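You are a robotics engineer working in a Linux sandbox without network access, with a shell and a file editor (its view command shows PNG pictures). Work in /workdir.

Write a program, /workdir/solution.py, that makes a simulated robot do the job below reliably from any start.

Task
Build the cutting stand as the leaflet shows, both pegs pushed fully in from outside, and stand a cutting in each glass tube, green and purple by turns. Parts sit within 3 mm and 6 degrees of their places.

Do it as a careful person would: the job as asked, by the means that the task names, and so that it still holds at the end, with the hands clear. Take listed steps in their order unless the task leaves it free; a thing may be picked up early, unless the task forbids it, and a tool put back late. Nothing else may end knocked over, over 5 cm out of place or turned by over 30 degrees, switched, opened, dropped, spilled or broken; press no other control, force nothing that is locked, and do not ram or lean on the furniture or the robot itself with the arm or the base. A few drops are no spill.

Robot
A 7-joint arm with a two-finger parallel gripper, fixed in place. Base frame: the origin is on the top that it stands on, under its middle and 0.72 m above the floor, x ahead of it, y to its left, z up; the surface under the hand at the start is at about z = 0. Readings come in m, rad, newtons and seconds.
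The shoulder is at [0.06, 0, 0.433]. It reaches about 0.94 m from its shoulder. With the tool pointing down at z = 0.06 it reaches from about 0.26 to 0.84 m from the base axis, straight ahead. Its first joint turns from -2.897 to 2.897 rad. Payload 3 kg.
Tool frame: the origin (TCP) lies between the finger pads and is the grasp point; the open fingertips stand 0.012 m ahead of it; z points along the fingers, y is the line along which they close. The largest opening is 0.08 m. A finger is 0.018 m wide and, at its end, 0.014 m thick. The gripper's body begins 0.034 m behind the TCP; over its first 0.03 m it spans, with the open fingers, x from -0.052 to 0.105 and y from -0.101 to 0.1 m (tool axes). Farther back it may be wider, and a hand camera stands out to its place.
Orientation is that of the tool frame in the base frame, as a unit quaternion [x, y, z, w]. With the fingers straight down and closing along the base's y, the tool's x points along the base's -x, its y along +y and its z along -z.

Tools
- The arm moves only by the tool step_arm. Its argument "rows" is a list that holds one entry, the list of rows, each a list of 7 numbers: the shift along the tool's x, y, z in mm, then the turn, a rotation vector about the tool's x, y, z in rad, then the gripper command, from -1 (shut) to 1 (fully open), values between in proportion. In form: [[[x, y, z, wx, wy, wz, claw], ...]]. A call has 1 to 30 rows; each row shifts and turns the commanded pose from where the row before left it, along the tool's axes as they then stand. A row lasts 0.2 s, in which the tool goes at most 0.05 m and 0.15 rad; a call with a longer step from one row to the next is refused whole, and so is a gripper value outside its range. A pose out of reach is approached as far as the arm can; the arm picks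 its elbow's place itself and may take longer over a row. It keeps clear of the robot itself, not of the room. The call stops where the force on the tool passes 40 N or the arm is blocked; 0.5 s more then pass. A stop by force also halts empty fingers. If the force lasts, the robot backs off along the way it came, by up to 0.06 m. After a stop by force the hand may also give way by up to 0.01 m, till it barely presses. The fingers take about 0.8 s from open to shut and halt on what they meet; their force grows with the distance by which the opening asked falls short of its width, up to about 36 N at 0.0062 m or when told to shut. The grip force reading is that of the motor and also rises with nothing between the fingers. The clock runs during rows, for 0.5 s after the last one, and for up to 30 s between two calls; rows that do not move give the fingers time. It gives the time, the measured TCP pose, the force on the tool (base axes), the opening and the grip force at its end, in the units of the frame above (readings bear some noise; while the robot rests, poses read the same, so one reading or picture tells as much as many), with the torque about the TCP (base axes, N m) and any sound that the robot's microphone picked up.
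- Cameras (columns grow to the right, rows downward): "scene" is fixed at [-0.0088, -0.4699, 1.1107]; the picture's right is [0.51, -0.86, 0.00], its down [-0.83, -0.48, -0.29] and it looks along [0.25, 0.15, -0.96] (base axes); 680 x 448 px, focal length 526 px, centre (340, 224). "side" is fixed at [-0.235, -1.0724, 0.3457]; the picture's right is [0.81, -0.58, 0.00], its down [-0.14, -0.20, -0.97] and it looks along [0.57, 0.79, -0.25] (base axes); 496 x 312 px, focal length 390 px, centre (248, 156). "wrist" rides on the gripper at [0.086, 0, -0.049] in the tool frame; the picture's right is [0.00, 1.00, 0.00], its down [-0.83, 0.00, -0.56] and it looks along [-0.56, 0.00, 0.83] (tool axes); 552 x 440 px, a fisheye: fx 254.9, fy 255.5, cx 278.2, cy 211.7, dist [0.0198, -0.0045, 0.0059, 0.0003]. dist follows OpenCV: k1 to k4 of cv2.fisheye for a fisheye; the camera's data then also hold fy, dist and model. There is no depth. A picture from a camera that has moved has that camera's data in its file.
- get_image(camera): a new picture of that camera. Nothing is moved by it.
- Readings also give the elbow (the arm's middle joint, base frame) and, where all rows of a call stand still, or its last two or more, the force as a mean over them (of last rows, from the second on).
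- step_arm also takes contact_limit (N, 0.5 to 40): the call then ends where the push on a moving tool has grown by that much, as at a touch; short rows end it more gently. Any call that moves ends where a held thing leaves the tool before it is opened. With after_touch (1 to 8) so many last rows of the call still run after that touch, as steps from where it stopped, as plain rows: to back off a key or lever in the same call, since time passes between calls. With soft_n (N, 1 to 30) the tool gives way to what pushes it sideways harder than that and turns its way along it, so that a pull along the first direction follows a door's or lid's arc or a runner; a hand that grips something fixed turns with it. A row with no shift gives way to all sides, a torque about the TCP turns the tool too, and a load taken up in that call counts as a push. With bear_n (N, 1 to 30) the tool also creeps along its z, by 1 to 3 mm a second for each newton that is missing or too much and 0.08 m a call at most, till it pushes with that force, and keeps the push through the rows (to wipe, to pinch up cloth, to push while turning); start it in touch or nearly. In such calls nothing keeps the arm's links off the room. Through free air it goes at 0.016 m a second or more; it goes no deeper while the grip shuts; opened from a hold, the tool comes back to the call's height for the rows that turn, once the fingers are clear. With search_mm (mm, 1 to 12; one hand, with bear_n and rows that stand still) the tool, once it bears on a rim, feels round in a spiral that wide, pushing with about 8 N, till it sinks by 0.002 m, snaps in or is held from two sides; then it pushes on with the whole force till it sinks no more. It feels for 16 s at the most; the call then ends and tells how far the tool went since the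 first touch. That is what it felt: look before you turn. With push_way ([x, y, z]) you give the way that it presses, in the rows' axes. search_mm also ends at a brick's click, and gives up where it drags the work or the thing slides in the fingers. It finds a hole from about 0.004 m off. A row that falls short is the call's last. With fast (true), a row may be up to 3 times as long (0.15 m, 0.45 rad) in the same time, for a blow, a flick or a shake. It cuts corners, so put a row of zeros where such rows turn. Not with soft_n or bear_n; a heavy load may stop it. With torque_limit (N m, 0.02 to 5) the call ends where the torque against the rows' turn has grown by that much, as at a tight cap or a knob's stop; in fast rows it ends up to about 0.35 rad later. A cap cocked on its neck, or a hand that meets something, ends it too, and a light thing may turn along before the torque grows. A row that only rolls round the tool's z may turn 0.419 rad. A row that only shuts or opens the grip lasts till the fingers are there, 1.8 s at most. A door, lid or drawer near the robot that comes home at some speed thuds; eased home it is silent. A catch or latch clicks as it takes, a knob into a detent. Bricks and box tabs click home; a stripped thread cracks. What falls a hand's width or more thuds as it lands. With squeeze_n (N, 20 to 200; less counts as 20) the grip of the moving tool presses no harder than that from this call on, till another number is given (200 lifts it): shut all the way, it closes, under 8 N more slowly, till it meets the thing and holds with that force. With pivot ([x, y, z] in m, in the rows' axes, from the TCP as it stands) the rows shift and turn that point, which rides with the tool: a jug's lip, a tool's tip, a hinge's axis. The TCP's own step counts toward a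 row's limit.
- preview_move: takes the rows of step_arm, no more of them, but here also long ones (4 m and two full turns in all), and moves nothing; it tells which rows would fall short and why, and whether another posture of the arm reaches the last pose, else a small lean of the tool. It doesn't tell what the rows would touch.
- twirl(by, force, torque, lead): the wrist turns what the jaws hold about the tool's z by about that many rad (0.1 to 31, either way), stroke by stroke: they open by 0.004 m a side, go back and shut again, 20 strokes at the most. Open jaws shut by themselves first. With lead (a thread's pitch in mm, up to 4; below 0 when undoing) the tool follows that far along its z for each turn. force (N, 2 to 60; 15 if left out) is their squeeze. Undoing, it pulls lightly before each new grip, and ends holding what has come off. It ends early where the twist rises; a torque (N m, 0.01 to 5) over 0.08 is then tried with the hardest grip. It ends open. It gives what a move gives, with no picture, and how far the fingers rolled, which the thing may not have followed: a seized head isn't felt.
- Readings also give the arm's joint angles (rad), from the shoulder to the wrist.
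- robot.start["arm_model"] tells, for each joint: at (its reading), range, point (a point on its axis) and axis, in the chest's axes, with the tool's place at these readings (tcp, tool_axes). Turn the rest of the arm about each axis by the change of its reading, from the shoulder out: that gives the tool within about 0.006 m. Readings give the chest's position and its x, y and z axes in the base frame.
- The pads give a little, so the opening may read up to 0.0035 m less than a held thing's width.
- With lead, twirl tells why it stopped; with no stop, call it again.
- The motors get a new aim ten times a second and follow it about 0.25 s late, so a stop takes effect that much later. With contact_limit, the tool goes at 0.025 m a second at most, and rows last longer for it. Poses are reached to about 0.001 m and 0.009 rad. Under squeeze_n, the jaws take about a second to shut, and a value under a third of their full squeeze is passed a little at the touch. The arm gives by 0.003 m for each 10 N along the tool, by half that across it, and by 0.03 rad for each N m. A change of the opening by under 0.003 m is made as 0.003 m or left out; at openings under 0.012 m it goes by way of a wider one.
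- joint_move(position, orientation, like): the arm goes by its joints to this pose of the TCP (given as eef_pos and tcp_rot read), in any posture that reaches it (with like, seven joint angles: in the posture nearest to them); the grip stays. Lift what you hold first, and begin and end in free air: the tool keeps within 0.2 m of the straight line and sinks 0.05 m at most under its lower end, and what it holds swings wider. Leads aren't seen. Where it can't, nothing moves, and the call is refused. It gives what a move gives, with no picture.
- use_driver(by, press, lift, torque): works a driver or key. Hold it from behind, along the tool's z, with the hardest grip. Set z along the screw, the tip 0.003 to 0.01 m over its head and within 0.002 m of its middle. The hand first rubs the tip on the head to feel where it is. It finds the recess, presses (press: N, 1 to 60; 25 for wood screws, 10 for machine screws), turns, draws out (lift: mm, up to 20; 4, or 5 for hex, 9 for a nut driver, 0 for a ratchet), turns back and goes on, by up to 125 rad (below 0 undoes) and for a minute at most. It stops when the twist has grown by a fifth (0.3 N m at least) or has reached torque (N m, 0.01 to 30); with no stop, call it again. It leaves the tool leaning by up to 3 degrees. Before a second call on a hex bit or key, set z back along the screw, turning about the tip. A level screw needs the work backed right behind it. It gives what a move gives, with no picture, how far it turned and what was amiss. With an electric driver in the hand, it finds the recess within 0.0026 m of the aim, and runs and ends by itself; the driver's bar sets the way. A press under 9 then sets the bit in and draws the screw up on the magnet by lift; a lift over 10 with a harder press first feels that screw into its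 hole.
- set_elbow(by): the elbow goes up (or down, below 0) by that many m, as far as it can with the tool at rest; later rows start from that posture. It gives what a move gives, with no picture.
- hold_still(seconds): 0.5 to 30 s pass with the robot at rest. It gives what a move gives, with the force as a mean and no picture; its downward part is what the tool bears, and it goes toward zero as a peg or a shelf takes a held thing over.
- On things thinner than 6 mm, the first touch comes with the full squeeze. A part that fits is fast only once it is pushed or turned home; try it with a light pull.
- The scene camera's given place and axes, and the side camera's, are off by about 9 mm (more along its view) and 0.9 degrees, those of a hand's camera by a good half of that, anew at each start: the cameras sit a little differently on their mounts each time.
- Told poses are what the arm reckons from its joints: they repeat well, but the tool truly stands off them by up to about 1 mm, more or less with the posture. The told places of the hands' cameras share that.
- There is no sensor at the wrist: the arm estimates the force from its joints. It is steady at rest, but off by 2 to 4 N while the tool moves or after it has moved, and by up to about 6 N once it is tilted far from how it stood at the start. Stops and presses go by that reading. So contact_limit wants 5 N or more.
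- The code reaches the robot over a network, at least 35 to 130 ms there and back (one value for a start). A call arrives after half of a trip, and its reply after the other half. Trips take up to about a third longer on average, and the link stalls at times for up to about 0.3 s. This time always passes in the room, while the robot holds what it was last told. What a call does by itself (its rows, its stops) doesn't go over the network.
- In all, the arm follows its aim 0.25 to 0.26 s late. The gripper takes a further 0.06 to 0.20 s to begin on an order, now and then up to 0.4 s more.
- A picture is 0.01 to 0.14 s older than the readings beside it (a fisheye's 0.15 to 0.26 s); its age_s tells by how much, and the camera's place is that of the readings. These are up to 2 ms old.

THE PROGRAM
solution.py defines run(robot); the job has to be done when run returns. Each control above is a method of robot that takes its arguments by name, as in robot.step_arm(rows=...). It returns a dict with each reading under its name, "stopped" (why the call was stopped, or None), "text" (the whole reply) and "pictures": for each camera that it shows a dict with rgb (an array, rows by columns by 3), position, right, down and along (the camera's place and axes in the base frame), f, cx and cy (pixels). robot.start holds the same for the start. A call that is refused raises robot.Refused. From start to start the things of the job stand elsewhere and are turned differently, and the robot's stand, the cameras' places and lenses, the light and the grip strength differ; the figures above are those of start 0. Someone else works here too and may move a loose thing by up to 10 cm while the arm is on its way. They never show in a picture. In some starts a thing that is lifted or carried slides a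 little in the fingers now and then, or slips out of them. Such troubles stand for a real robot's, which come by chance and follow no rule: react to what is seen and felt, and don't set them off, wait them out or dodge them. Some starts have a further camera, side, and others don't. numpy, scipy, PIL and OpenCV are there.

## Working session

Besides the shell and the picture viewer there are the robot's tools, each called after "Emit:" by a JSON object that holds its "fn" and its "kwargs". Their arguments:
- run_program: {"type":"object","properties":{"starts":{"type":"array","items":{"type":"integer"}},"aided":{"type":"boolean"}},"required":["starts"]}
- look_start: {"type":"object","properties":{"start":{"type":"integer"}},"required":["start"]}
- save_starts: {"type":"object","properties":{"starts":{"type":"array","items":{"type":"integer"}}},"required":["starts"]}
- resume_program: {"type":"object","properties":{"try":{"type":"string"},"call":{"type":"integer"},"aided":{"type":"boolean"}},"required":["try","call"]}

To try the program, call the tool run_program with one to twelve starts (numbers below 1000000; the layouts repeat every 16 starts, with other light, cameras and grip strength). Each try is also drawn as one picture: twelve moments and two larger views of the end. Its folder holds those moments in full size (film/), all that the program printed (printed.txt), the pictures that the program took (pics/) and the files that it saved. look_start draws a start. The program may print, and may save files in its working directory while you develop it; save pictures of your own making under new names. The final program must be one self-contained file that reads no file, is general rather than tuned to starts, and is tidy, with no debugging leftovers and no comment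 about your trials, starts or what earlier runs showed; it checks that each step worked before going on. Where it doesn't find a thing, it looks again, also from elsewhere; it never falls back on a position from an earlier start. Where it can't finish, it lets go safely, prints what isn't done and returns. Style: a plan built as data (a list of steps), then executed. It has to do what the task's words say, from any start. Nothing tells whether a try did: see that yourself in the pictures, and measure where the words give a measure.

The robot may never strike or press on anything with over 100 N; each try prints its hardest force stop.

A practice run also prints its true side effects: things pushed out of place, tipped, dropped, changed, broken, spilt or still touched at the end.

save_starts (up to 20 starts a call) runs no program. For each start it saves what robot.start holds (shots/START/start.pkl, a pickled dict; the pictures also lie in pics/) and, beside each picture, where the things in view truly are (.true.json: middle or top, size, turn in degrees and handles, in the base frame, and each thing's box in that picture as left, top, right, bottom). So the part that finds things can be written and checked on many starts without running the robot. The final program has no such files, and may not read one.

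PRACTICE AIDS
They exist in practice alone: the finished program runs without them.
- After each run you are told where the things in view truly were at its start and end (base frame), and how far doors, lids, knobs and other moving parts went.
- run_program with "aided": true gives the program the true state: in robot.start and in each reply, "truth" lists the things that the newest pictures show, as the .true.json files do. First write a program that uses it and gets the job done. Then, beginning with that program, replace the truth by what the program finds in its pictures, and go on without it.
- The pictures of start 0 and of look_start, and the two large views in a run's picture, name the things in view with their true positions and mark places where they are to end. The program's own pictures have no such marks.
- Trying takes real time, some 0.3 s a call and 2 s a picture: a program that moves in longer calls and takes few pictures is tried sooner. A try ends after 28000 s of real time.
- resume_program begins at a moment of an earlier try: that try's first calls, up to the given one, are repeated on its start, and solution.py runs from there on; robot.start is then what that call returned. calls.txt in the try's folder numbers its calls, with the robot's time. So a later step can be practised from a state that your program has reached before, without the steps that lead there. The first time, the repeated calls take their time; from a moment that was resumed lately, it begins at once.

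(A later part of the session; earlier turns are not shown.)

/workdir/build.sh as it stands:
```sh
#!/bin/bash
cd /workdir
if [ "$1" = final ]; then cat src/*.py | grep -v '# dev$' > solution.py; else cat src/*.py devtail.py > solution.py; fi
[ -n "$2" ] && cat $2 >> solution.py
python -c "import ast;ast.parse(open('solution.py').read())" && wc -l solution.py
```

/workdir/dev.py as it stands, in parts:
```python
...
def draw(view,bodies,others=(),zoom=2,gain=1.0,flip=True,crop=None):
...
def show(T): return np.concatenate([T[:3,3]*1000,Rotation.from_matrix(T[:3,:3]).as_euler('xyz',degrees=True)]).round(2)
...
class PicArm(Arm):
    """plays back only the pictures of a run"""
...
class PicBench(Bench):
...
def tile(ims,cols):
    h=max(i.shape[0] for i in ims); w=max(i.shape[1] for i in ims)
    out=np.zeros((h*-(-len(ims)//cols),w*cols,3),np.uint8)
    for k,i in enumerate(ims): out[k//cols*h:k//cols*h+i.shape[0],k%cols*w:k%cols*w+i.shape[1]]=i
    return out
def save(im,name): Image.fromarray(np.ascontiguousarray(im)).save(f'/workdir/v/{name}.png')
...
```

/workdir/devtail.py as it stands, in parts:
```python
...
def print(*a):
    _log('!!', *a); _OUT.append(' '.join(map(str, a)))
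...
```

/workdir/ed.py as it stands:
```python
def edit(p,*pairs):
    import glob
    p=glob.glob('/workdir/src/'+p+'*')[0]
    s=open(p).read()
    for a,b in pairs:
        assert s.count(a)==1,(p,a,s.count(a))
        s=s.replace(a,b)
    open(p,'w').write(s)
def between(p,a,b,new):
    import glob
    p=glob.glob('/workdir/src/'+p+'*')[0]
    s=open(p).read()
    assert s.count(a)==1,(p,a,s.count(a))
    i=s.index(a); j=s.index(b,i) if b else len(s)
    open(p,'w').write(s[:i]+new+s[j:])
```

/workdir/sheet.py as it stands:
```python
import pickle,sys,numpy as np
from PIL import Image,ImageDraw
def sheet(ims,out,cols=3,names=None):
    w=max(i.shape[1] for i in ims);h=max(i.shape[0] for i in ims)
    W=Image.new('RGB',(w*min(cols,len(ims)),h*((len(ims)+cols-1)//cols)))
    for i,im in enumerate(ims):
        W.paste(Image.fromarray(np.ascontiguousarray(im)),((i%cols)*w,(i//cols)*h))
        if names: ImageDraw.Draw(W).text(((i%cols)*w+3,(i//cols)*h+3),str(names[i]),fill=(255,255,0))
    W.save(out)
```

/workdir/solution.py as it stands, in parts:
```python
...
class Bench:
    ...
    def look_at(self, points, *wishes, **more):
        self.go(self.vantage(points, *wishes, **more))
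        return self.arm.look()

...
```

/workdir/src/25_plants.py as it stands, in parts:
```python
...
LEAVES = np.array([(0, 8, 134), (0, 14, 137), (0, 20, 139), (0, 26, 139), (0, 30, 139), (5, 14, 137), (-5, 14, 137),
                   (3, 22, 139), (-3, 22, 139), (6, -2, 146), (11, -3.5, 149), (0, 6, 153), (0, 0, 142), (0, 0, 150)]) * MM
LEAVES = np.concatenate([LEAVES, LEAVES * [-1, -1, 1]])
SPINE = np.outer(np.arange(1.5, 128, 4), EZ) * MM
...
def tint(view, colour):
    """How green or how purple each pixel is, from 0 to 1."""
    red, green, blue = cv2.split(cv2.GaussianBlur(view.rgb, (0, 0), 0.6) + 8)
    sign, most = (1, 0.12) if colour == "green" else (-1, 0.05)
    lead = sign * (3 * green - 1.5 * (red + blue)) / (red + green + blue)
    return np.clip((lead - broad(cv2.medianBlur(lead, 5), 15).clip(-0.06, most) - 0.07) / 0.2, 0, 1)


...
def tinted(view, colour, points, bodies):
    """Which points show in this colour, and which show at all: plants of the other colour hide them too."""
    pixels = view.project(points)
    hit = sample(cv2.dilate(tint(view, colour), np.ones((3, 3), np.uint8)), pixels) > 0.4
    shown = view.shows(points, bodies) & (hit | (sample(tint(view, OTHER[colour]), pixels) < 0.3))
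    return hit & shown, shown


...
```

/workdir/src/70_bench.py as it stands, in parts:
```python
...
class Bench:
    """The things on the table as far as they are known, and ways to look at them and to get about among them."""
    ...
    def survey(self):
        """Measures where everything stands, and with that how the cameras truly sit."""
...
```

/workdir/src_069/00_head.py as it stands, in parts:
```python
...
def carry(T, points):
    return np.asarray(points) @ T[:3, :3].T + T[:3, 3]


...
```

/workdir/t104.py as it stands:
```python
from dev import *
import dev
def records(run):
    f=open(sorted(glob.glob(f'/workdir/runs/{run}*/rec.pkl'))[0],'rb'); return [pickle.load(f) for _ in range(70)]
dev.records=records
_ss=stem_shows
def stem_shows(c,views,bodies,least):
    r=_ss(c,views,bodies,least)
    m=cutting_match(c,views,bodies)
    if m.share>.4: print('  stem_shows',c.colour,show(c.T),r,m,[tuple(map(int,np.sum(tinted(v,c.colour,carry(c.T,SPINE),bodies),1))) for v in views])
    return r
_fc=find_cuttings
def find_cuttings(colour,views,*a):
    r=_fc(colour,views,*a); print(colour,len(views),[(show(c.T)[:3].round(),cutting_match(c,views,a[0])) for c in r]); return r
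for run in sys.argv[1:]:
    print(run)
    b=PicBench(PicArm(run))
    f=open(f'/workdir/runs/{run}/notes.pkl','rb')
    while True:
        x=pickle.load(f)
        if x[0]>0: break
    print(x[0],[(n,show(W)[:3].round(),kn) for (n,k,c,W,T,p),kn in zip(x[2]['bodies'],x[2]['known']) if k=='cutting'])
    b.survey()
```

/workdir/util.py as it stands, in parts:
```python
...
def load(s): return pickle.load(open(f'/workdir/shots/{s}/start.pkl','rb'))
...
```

```bash
cd /workdir && sed -i 's/^for run in sys.argv/dev.stem_shows,dev.find_cuttings=stem_shows,find_cuttings\nfor run in sys.argv/' t104.py && export OMP_NUM_THREADS=1; (./py t104.py 068_start30002 > /tmp/a.out 2>&1 &); ./py t104.py 069_start30021; sleep 8; cat /tmp/a.out
```

```text
069_start30021
36 [('green cutting', array([ 851., -141.,   10.]), True), ('green cutting', array([ 614., -307.,   10.]), True), ('green cutting', array([ 704., -181.,   10.]), True), ('purple cutting', array([ 841., -222.,    7.]), True), ('purple cutting', array([ 740., -335.,   -0.]), False)]
green 5 [(array([ 851., -141.,   10.]), Match(share=np.float64(0.9954954954954955), count=222)), (array([ 614., -307.,   10.]), Match(share=np.float64(1.0), count=215)), (array([ 704., -181.,   10.]), Match(share=np.float64(1.0), count=193))]
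purple 5 [(array([ 841., -222.,    7.]), Match(share=np.float64(0.806060606060606), count=165))]
purple 6 [(array([ 841., -221.,    6.]), Match(share=np.float64(0.8383838383838383), count=198))]
purple 7 [(array([ 841., -222.,    7.]), Match(share=np.float64(0.8398268398268398), count=231))]
purple 8 [(array([ 841., -222.,    7.]), Match(share=np.float64(0.8484848484848485), count=264))]
068_start30002
27 [('green cutting', array([ 331., -616.,    7.]), True), ('green cutting', array([ 325., -667.,    6.]), True), ('green cutting', array([ 244., -593.,   10.]), True), ('purple cutting', array([ 372., -872.,    2.]), True), ('purple cutting', array([ 281., -669.,   13.]), True)]
green 5 [(array([ 331., -616.,    7.]), Match(share=np.float64(0.9808917197452229), count=157)), (array([ 325., -667.,    6.]), Match(share=np.float64(1.0), count=141)), (array([ 244., -593.,   10.]), Match(share=np.float64(0.9065934065934066), count=182))]
purple 5 [(array([ 372., -872.,    2.]), Match(share=np.float64(0.9312169312169312), count=189))]
purple 6 [(array([ 372., -872.,    2.]), Match(share=np.float64(0.9312169312169312), count=189))]
purple 7 [(array([ 372., -872.,    2.]), Match(share=np.float64(0.9312169312169312), count=189))]
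purple 8 [(array([ 372., -872.,    2.]), Match(share=np.float64(0.9312169312169312), count=189))]
```

```bash
cd /workdir && cat > t105.py <<'E'
from dev import *
import dev
def records(run):
    f=open(sorted(glob.glob(f'/workdir/runs/{run}*/rec.pkl'))[0],'rb'); return [pickle.load(f) for _ in range(70)]
dev.records=records
_fit=fit_cutting
def fc(c,views,bodies,wide,*a):
    m=_fit(c,views,bodies,wide,*a)
    pts=np.concatenate([SPINE, LEAVES[::2]])
    if m.share>.45 and c.colour=='purple' and len(views)==5: print('  ',c.colour,show(c.T),round(m.share,2),m.count,[tuple(map(int,np.sum(tinted(v,c.colour,carry(c.T,pts),bodies),1))) for v in views])
    return m
dev.fit_cutting=fc
_fp=Bench.find_plants
def fp(s,views):
    _fp(s,views)
    ims=[np.ascontiguousarray(draw(v,[x for x in s.bodies if x.kind=='cutting'],[],1,gain=min(2.5,110/np.median(v.rgb)))) for v in views]
    ims+=[np.dstack([tint(v,'purple')*255]*3).astype(np.uint8)[::-1,::-1] for v in views]
    save(tile(ims,5),'ov_'+run)
Bench.find_plants=fp
for run in sys.argv[1:]:
    print(run)
    b=PicBench(PicArm(run)); b.survey()
E
export OMP_NUM_THREADS=1; (./py t105.py 068_start30002 > /tmp/a.out 2>&1 &); ./py t105.py 069_start30021; sleep 8; cat /tmp/a.out; python -c "
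from PIL import Image
a,b=Image.open('v/ov_068_start30002.png'),Image.open('v/ov_069_start30021.png')
c=Image.new('RGB',(a.width,a.height+b.height)); c.paste(a,(0,0)); c.paste(b,(0,a.height)); c.resize((c.width*3//4,c.height*3//4)).save('v/ov.png')"
```

```text
069_start30021
   purple [ 791.1  -220.66    7.34   -1.36   -1.25    1.42] 0.72 165 [(3, 33), (32, 33), (21, 33), (31, 33), (32, 33)]
   purple [ 841.13 -221.8     6.53   -2.21   -2.06    3.15] 0.81 165 [(12, 33), (33, 33), (23, 33), (33, 33), (32, 33)]
   purple [ 789.75 -221.48    7.23   -1.86   -0.49    2.04] 0.72 165 [(3, 33), (32, 33), (21, 33), (31, 33), (32, 33)]
   purple [ 791.01 -220.77    7.27   -1.43   -1.21    1.57] 0.72 165 [(3, 33), (32, 33), (21, 33), (31, 33), (32, 33)]
   purple [ 834.55 -202.77   16.75    4.74  -20.53    2.39] 0.57 187 [(3, 35), (34, 35), (24, 35), (17, 41), (29, 41)]
   purple [ 833.93 -203.12   16.38    4.59  -20.18    2.28] 0.57 187 [(3, 35), (34, 35), (24, 35), (17, 41), (29, 41)]
   purple [ 791.84 -220.11    7.59    1.1     1.7  -178.89] 0.73 165 [(3, 33), (32, 33), (22, 33), (31, 33), (32, 33)]
   purple [ 791.17 -220.66    7.37    1.37    1.31 -178.54] 0.72 165 [(3, 33), (32, 33), (21, 33), (31, 33), (32, 33)]
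   purple [ 812.16 -213.28   18.88   -3.64    4.48  120.86] 0.61 180 [(6, 36), (27, 36), (26, 36), (16, 36), (35, 36)]
   purple [ 812.63 -213.22   19.05   -3.78    4.64  121.15] 0.62 180 [(7, 36), (27, 36), (26, 36), (17, 36), (35, 36)]
068_start30002
   purple [ 372.24 -871.83    2.13   76.49   57.69  160.86] 0.93 189 [(18, 20), (43, 44), (35, 38), (40, 43), (40, 44)]
   purple [ 372.17 -871.92    2.28   76.86   57.24  161.19] 0.93 189 [(18, 20), (43, 44), (35, 38), (40, 43), (40, 44)]
   purple [ 281.72 -662.41   11.96  -86.14  -66.67  173.89] 0.69 176 [(0, 0), (44, 46), (44, 46), (27, 46), (6, 38)]
   purple [ 281.79 -662.33   11.53  -85.58  -67.39  173.34] 0.69 176 [(0, 0), (44, 46), (44, 46), (27, 46), (6, 38)]
   purple [ 281.45 -662.04   13.02   86.46   66.8    -5.75] 0.69 176 [(0, 0), (44, 46), (44, 46), (28, 46), (6, 38)]
   purple [ 281.69 -662.32   11.91   86.02   67.55   -6.18] 0.69 176 [(0, 0), (44, 46), (44, 46), (27, 46), (6, 38)]
   purple [ 282.   -662.63   10.96  -85.69  -67.55  173.4 ] 0.71 170 [(0, 0), (44, 46), (44, 46), (26, 46), (6, 32)]
   purple [ 281.84 -662.35   11.3   -85.38  -67.4   173.15] 0.69 176 [(0, 0), (44, 46), (44, 46), (27, 46), (6, 38)]
   purple [ 280.96 -669.03   12.23   90.62  -21.15   -1.77] 0.83 148 [(0, 0), (45, 46), (41, 43), (35, 46), (2, 13)]
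   purple [ 281.75 -662.58   11.62   86.46   67.35   -5.75] 0.68 176 [(0, 0), (44, 46), (44, 46), (26, 46), (6, 38)]
   purple [ 281.29 -661.84   13.89  -86.66  -65.31  174.46] 0.7 176 [(0, 0), (44, 46), (44, 46), (27, 46), (8, 38)]
   purple [ 281.7  -662.24   12.    -85.92  -67.36  173.68] 0.69 176 [(0, 0), (44, 46), (44, 46), (27, 46), (6, 38)]
   purple [ 281.45 -662.26   12.65  -86.92  -67.84  174.76] 0.69 176 [(0, 0), (44, 46), (44, 46), (27, 46), (6, 38)]
   purple [ 281.73 -662.33   11.8   -85.94  -67.5   173.71] 0.69 176 [(0, 0), (44, 46), (44, 46), (27, 46), (6, 38)]
   purple [ 206.64 -856.15  -78.33  -40.38   12.27  -30.59] 0.51 155 [(0, 0), (15, 45), (16, 21), (13, 45), (35, 44)]
   purple [ 202.61 -856.6   -78.54  -42.02   13.37  -32.7 ] 0.52 148 [(0, 0), (16, 44), (14, 18), (12, 44), (35, 42)]
```

View /workdir/v/ov.png

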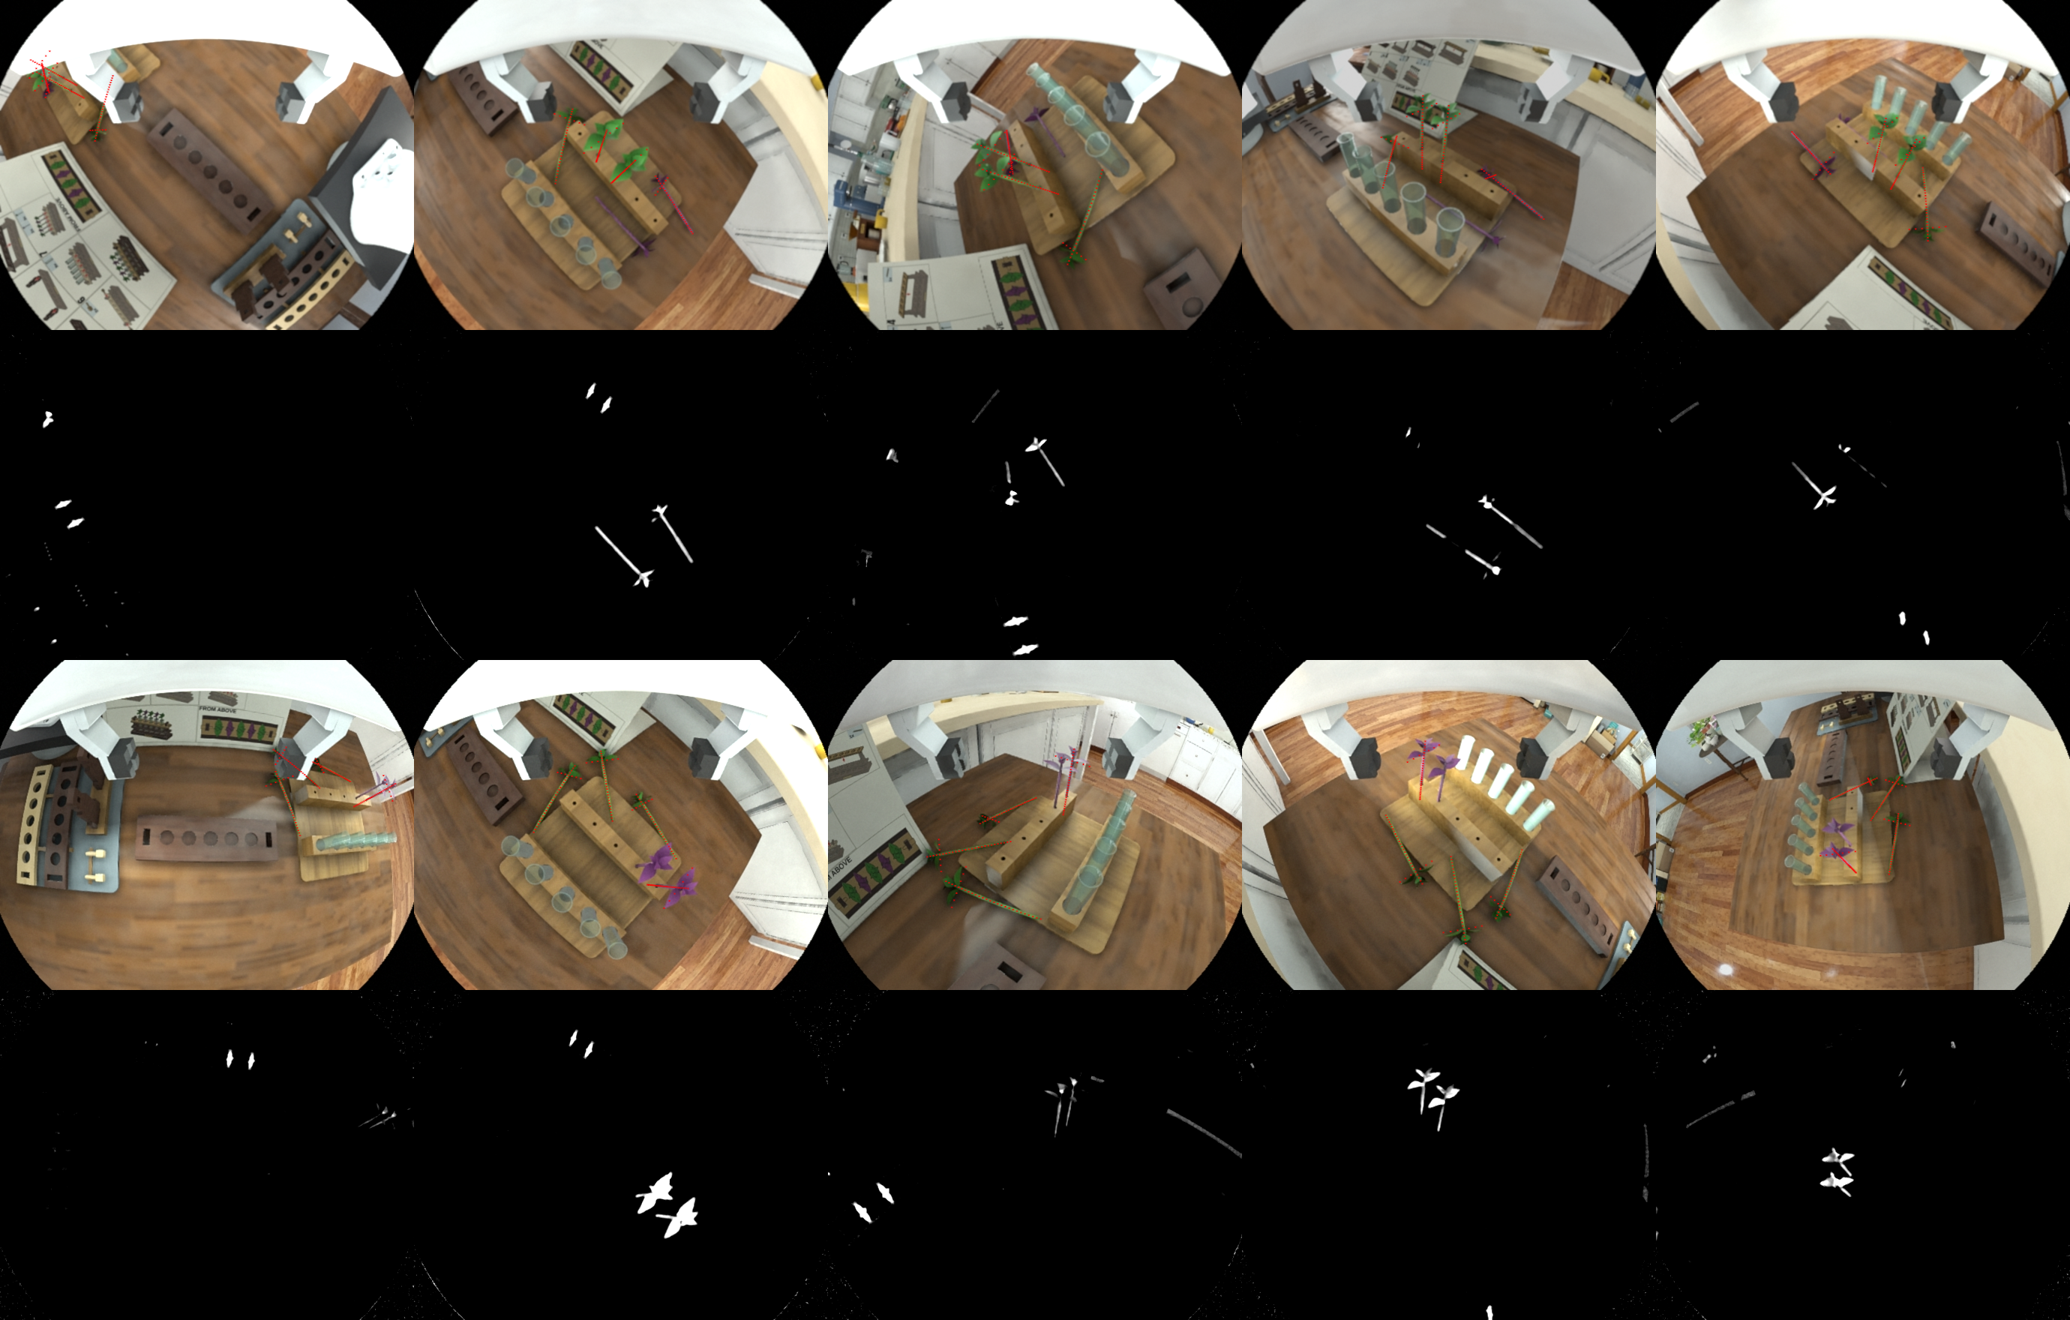

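```bash
cd /workdir && cat > /tmp/e.py <<'E'
from ed import edit
edit('70',('views = views + [self.look_at(area, 0.4','views = views[1:] + [self.look_at(area, 0.4'))
E
./py /tmp/e.py; export OMP_NUM_THREADS=1; (./py t104.py 063_start20034 > /tmp/a.out 2>&1 &); ./py t104.py 069_start30021; sleep 8; cat /tmp/a.out; ./build.sh final; grep -n -E 'note\(|show\(|_tb|checkpoint|# dev|pickle|open\(' solution.py; python -m pyflakes solution.py 2>&1 | head; sed -n 1,100p solution.py
```

```text
069_start30021
36 [('green cutting', array([ 851., -141.,   10.]), True), ('green cutting', array([ 614., -307.,   10.]), True), ('green cutting', array([ 704., -181.,   10.]), True), ('purple cutting', array([ 841., -222.,    7.]), True), ('purple cutting', array([ 740., -335.,   -0.]), False)]
green 5 [(array([ 851., -141.,   10.]), Match(share=np.float64(0.9954954954954955), count=222)), (array([ 614., -307.,   10.]), Match(share=np.float64(1.0), count=215)), (array([ 704., -181.,   10.]), Match(share=np.float64(1.0), count=193))]
purple 5 [(array([ 841., -222.,    7.]), Match(share=np.float64(0.806060606060606), count=165))]
purple 5 [(array([ 791., -221.,    7.]), Match(share=np.float64(0.9030303030303031), count=165)), (array([ 841., -221.,    7.]), Match(share=np.float64(0.9333333333333333), count=165))]
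2865 solution.py
1196:        self._note(robot.start)
1206:    def _note(self, reply):
1220:        self._note(self.robot.step_arm(rows=[rows], **options))
1281:            self._note(self.robot.joint_move(position=T[:3, 3].tolist(), like=q.tolist(),
python3.13: No module named pyflakes
"""Builds the cutting stand, fills it with glass tubes and stands a cutting in each tube."""
import collections
import contextlib
import copy
import functools
import heapq
import itertools

import cv2
import numpy as np
from scipy.optimize import least_squares
from scipy.spatial.transform import Rotation

MM = 1e-3
DEG = np.pi / 180
EX, EY, EZ = np.eye(3)


class Trouble(Exception):
    """A step didn't work out; it may be tried again."""


# ---------------------------------------------------------------- poses (4 x 4, metres)

def unit(v):
    v = np.asarray(v, float)
    return v / np.maximum(np.linalg.norm(v, axis=-1, keepdims=True), 1e-12)


def pose(position=(0, 0, 0), turn=(0, 0, 0)):
    """The pose with this position and this rotation vector; both may be stacks."""
    position, turn = np.broadcast_arrays(np.asarray(position, float), np.asarray(turn, float))
    T = np.zeros(position.shape[:-1] + (4, 4))
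    T[..., :3, :3] = Rotation.from_rotvec(turn.reshape(-1, 3).copy()).as_matrix().reshape(turn.shape + (3,))
    T[..., :3, 3] = position
    T[..., 3, 3] = 1
    return T


def turned(yaw):
    return pose(turn=np.multiply.outer(yaw, EZ))


def spot(x, y, z, yaw=0.0):
    """A pose from mm and degrees."""
    return pose(np.array([x, y, z]) * MM, yaw * DEG * EZ)


def frame(position, z, x):
    """The pose whose z axis is z and whose x axis is as near to x as can be."""
    z = unit(z)
    x = unit(x - z * np.dot(x, z))
    T = np.eye(4)
    T[:3] = np.column_stack([x, np.cross(z, x), z, position])
    return T


def inv(T):
    return np.linalg.inv(T)


def moved(T, shift):
    """The pose T, shifted in the base's axes."""
    T = T.copy()
    T[..., :3, 3] += shift
    return T


def carry(T, points):
    return np.asarray(points) @ T[:3, :3].T + T[:3, 3]


def twist(T):
    """Shift and rotation vector of a pose, as six numbers."""
    return np.concatenate([T[:3, 3], Rotation.from_matrix(T[:3, :3]).as_rotvec()])


def gap(A, B):
    """Distance and angle between two poses."""
    d = twist(inv(A) @ B)
    return np.linalg.norm(d[:3]), np.linalg.norm(d[3:])


def blend(A, B, share):
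    d = twist(inv(A) @ B)
    return A @ pose(np.multiply.outer(share, d[:3]), np.multiply.outer(share, d[3:]))


def heading(angle):
    return np.array([np.cos(angle), np.sin(angle), 0.0])


def yaw_of(T):
    return np.arctan2(T[1, 0], T[0, 0])


def steps(reach, step):
    """Offsets from -reach to reach, the small ones first."""
    count = int(round(reach / step))
    return np.array(sorted(np.arange(-count, count + 1) * step, key=abs))
```

```bash
cd /workdir && cat /tmp/a.out; ./build.sh
```

```text
063_start20034
36 [('green cutting', array([ 331., -618.,    8.]), True), ('green cutting', array([ 327., -667.,    7.]), True), ('green cutting', array([ 245., -593.,   10.]), True), ('purple cutting', array([ 374., -872.,    1.]), True), ('purple cutting', array([ 214., -660.,   -0.]), False)]
green 5 [(array([ 331., -618.,    8.]), Match(share=np.float64(0.9760479041916168), count=167)), (array([ 327., -667.,    7.]), Match(share=np.float64(0.9794520547945206), count=146)), (array([ 245., -593.,   10.]), Match(share=np.float64(0.9655172413793104), count=174))]
purple 5 [(array([ 374., -872.,    2.]), Match(share=np.float64(0.9540816326530612), count=196))]
purple 5 [(array([ 374., -872.,    2.]), Match(share=np.float64(0.9811320754716981), count=212))]
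purple 5 [(array([ 374., -872.,    2.]), Match(share=np.float64(0.9805825242718447), count=206))]
purple 5 [(array([ 374., -872.,    2.]), Match(share=np.float64(0.9672897196261683), count=214))]
2942 solution.py
```

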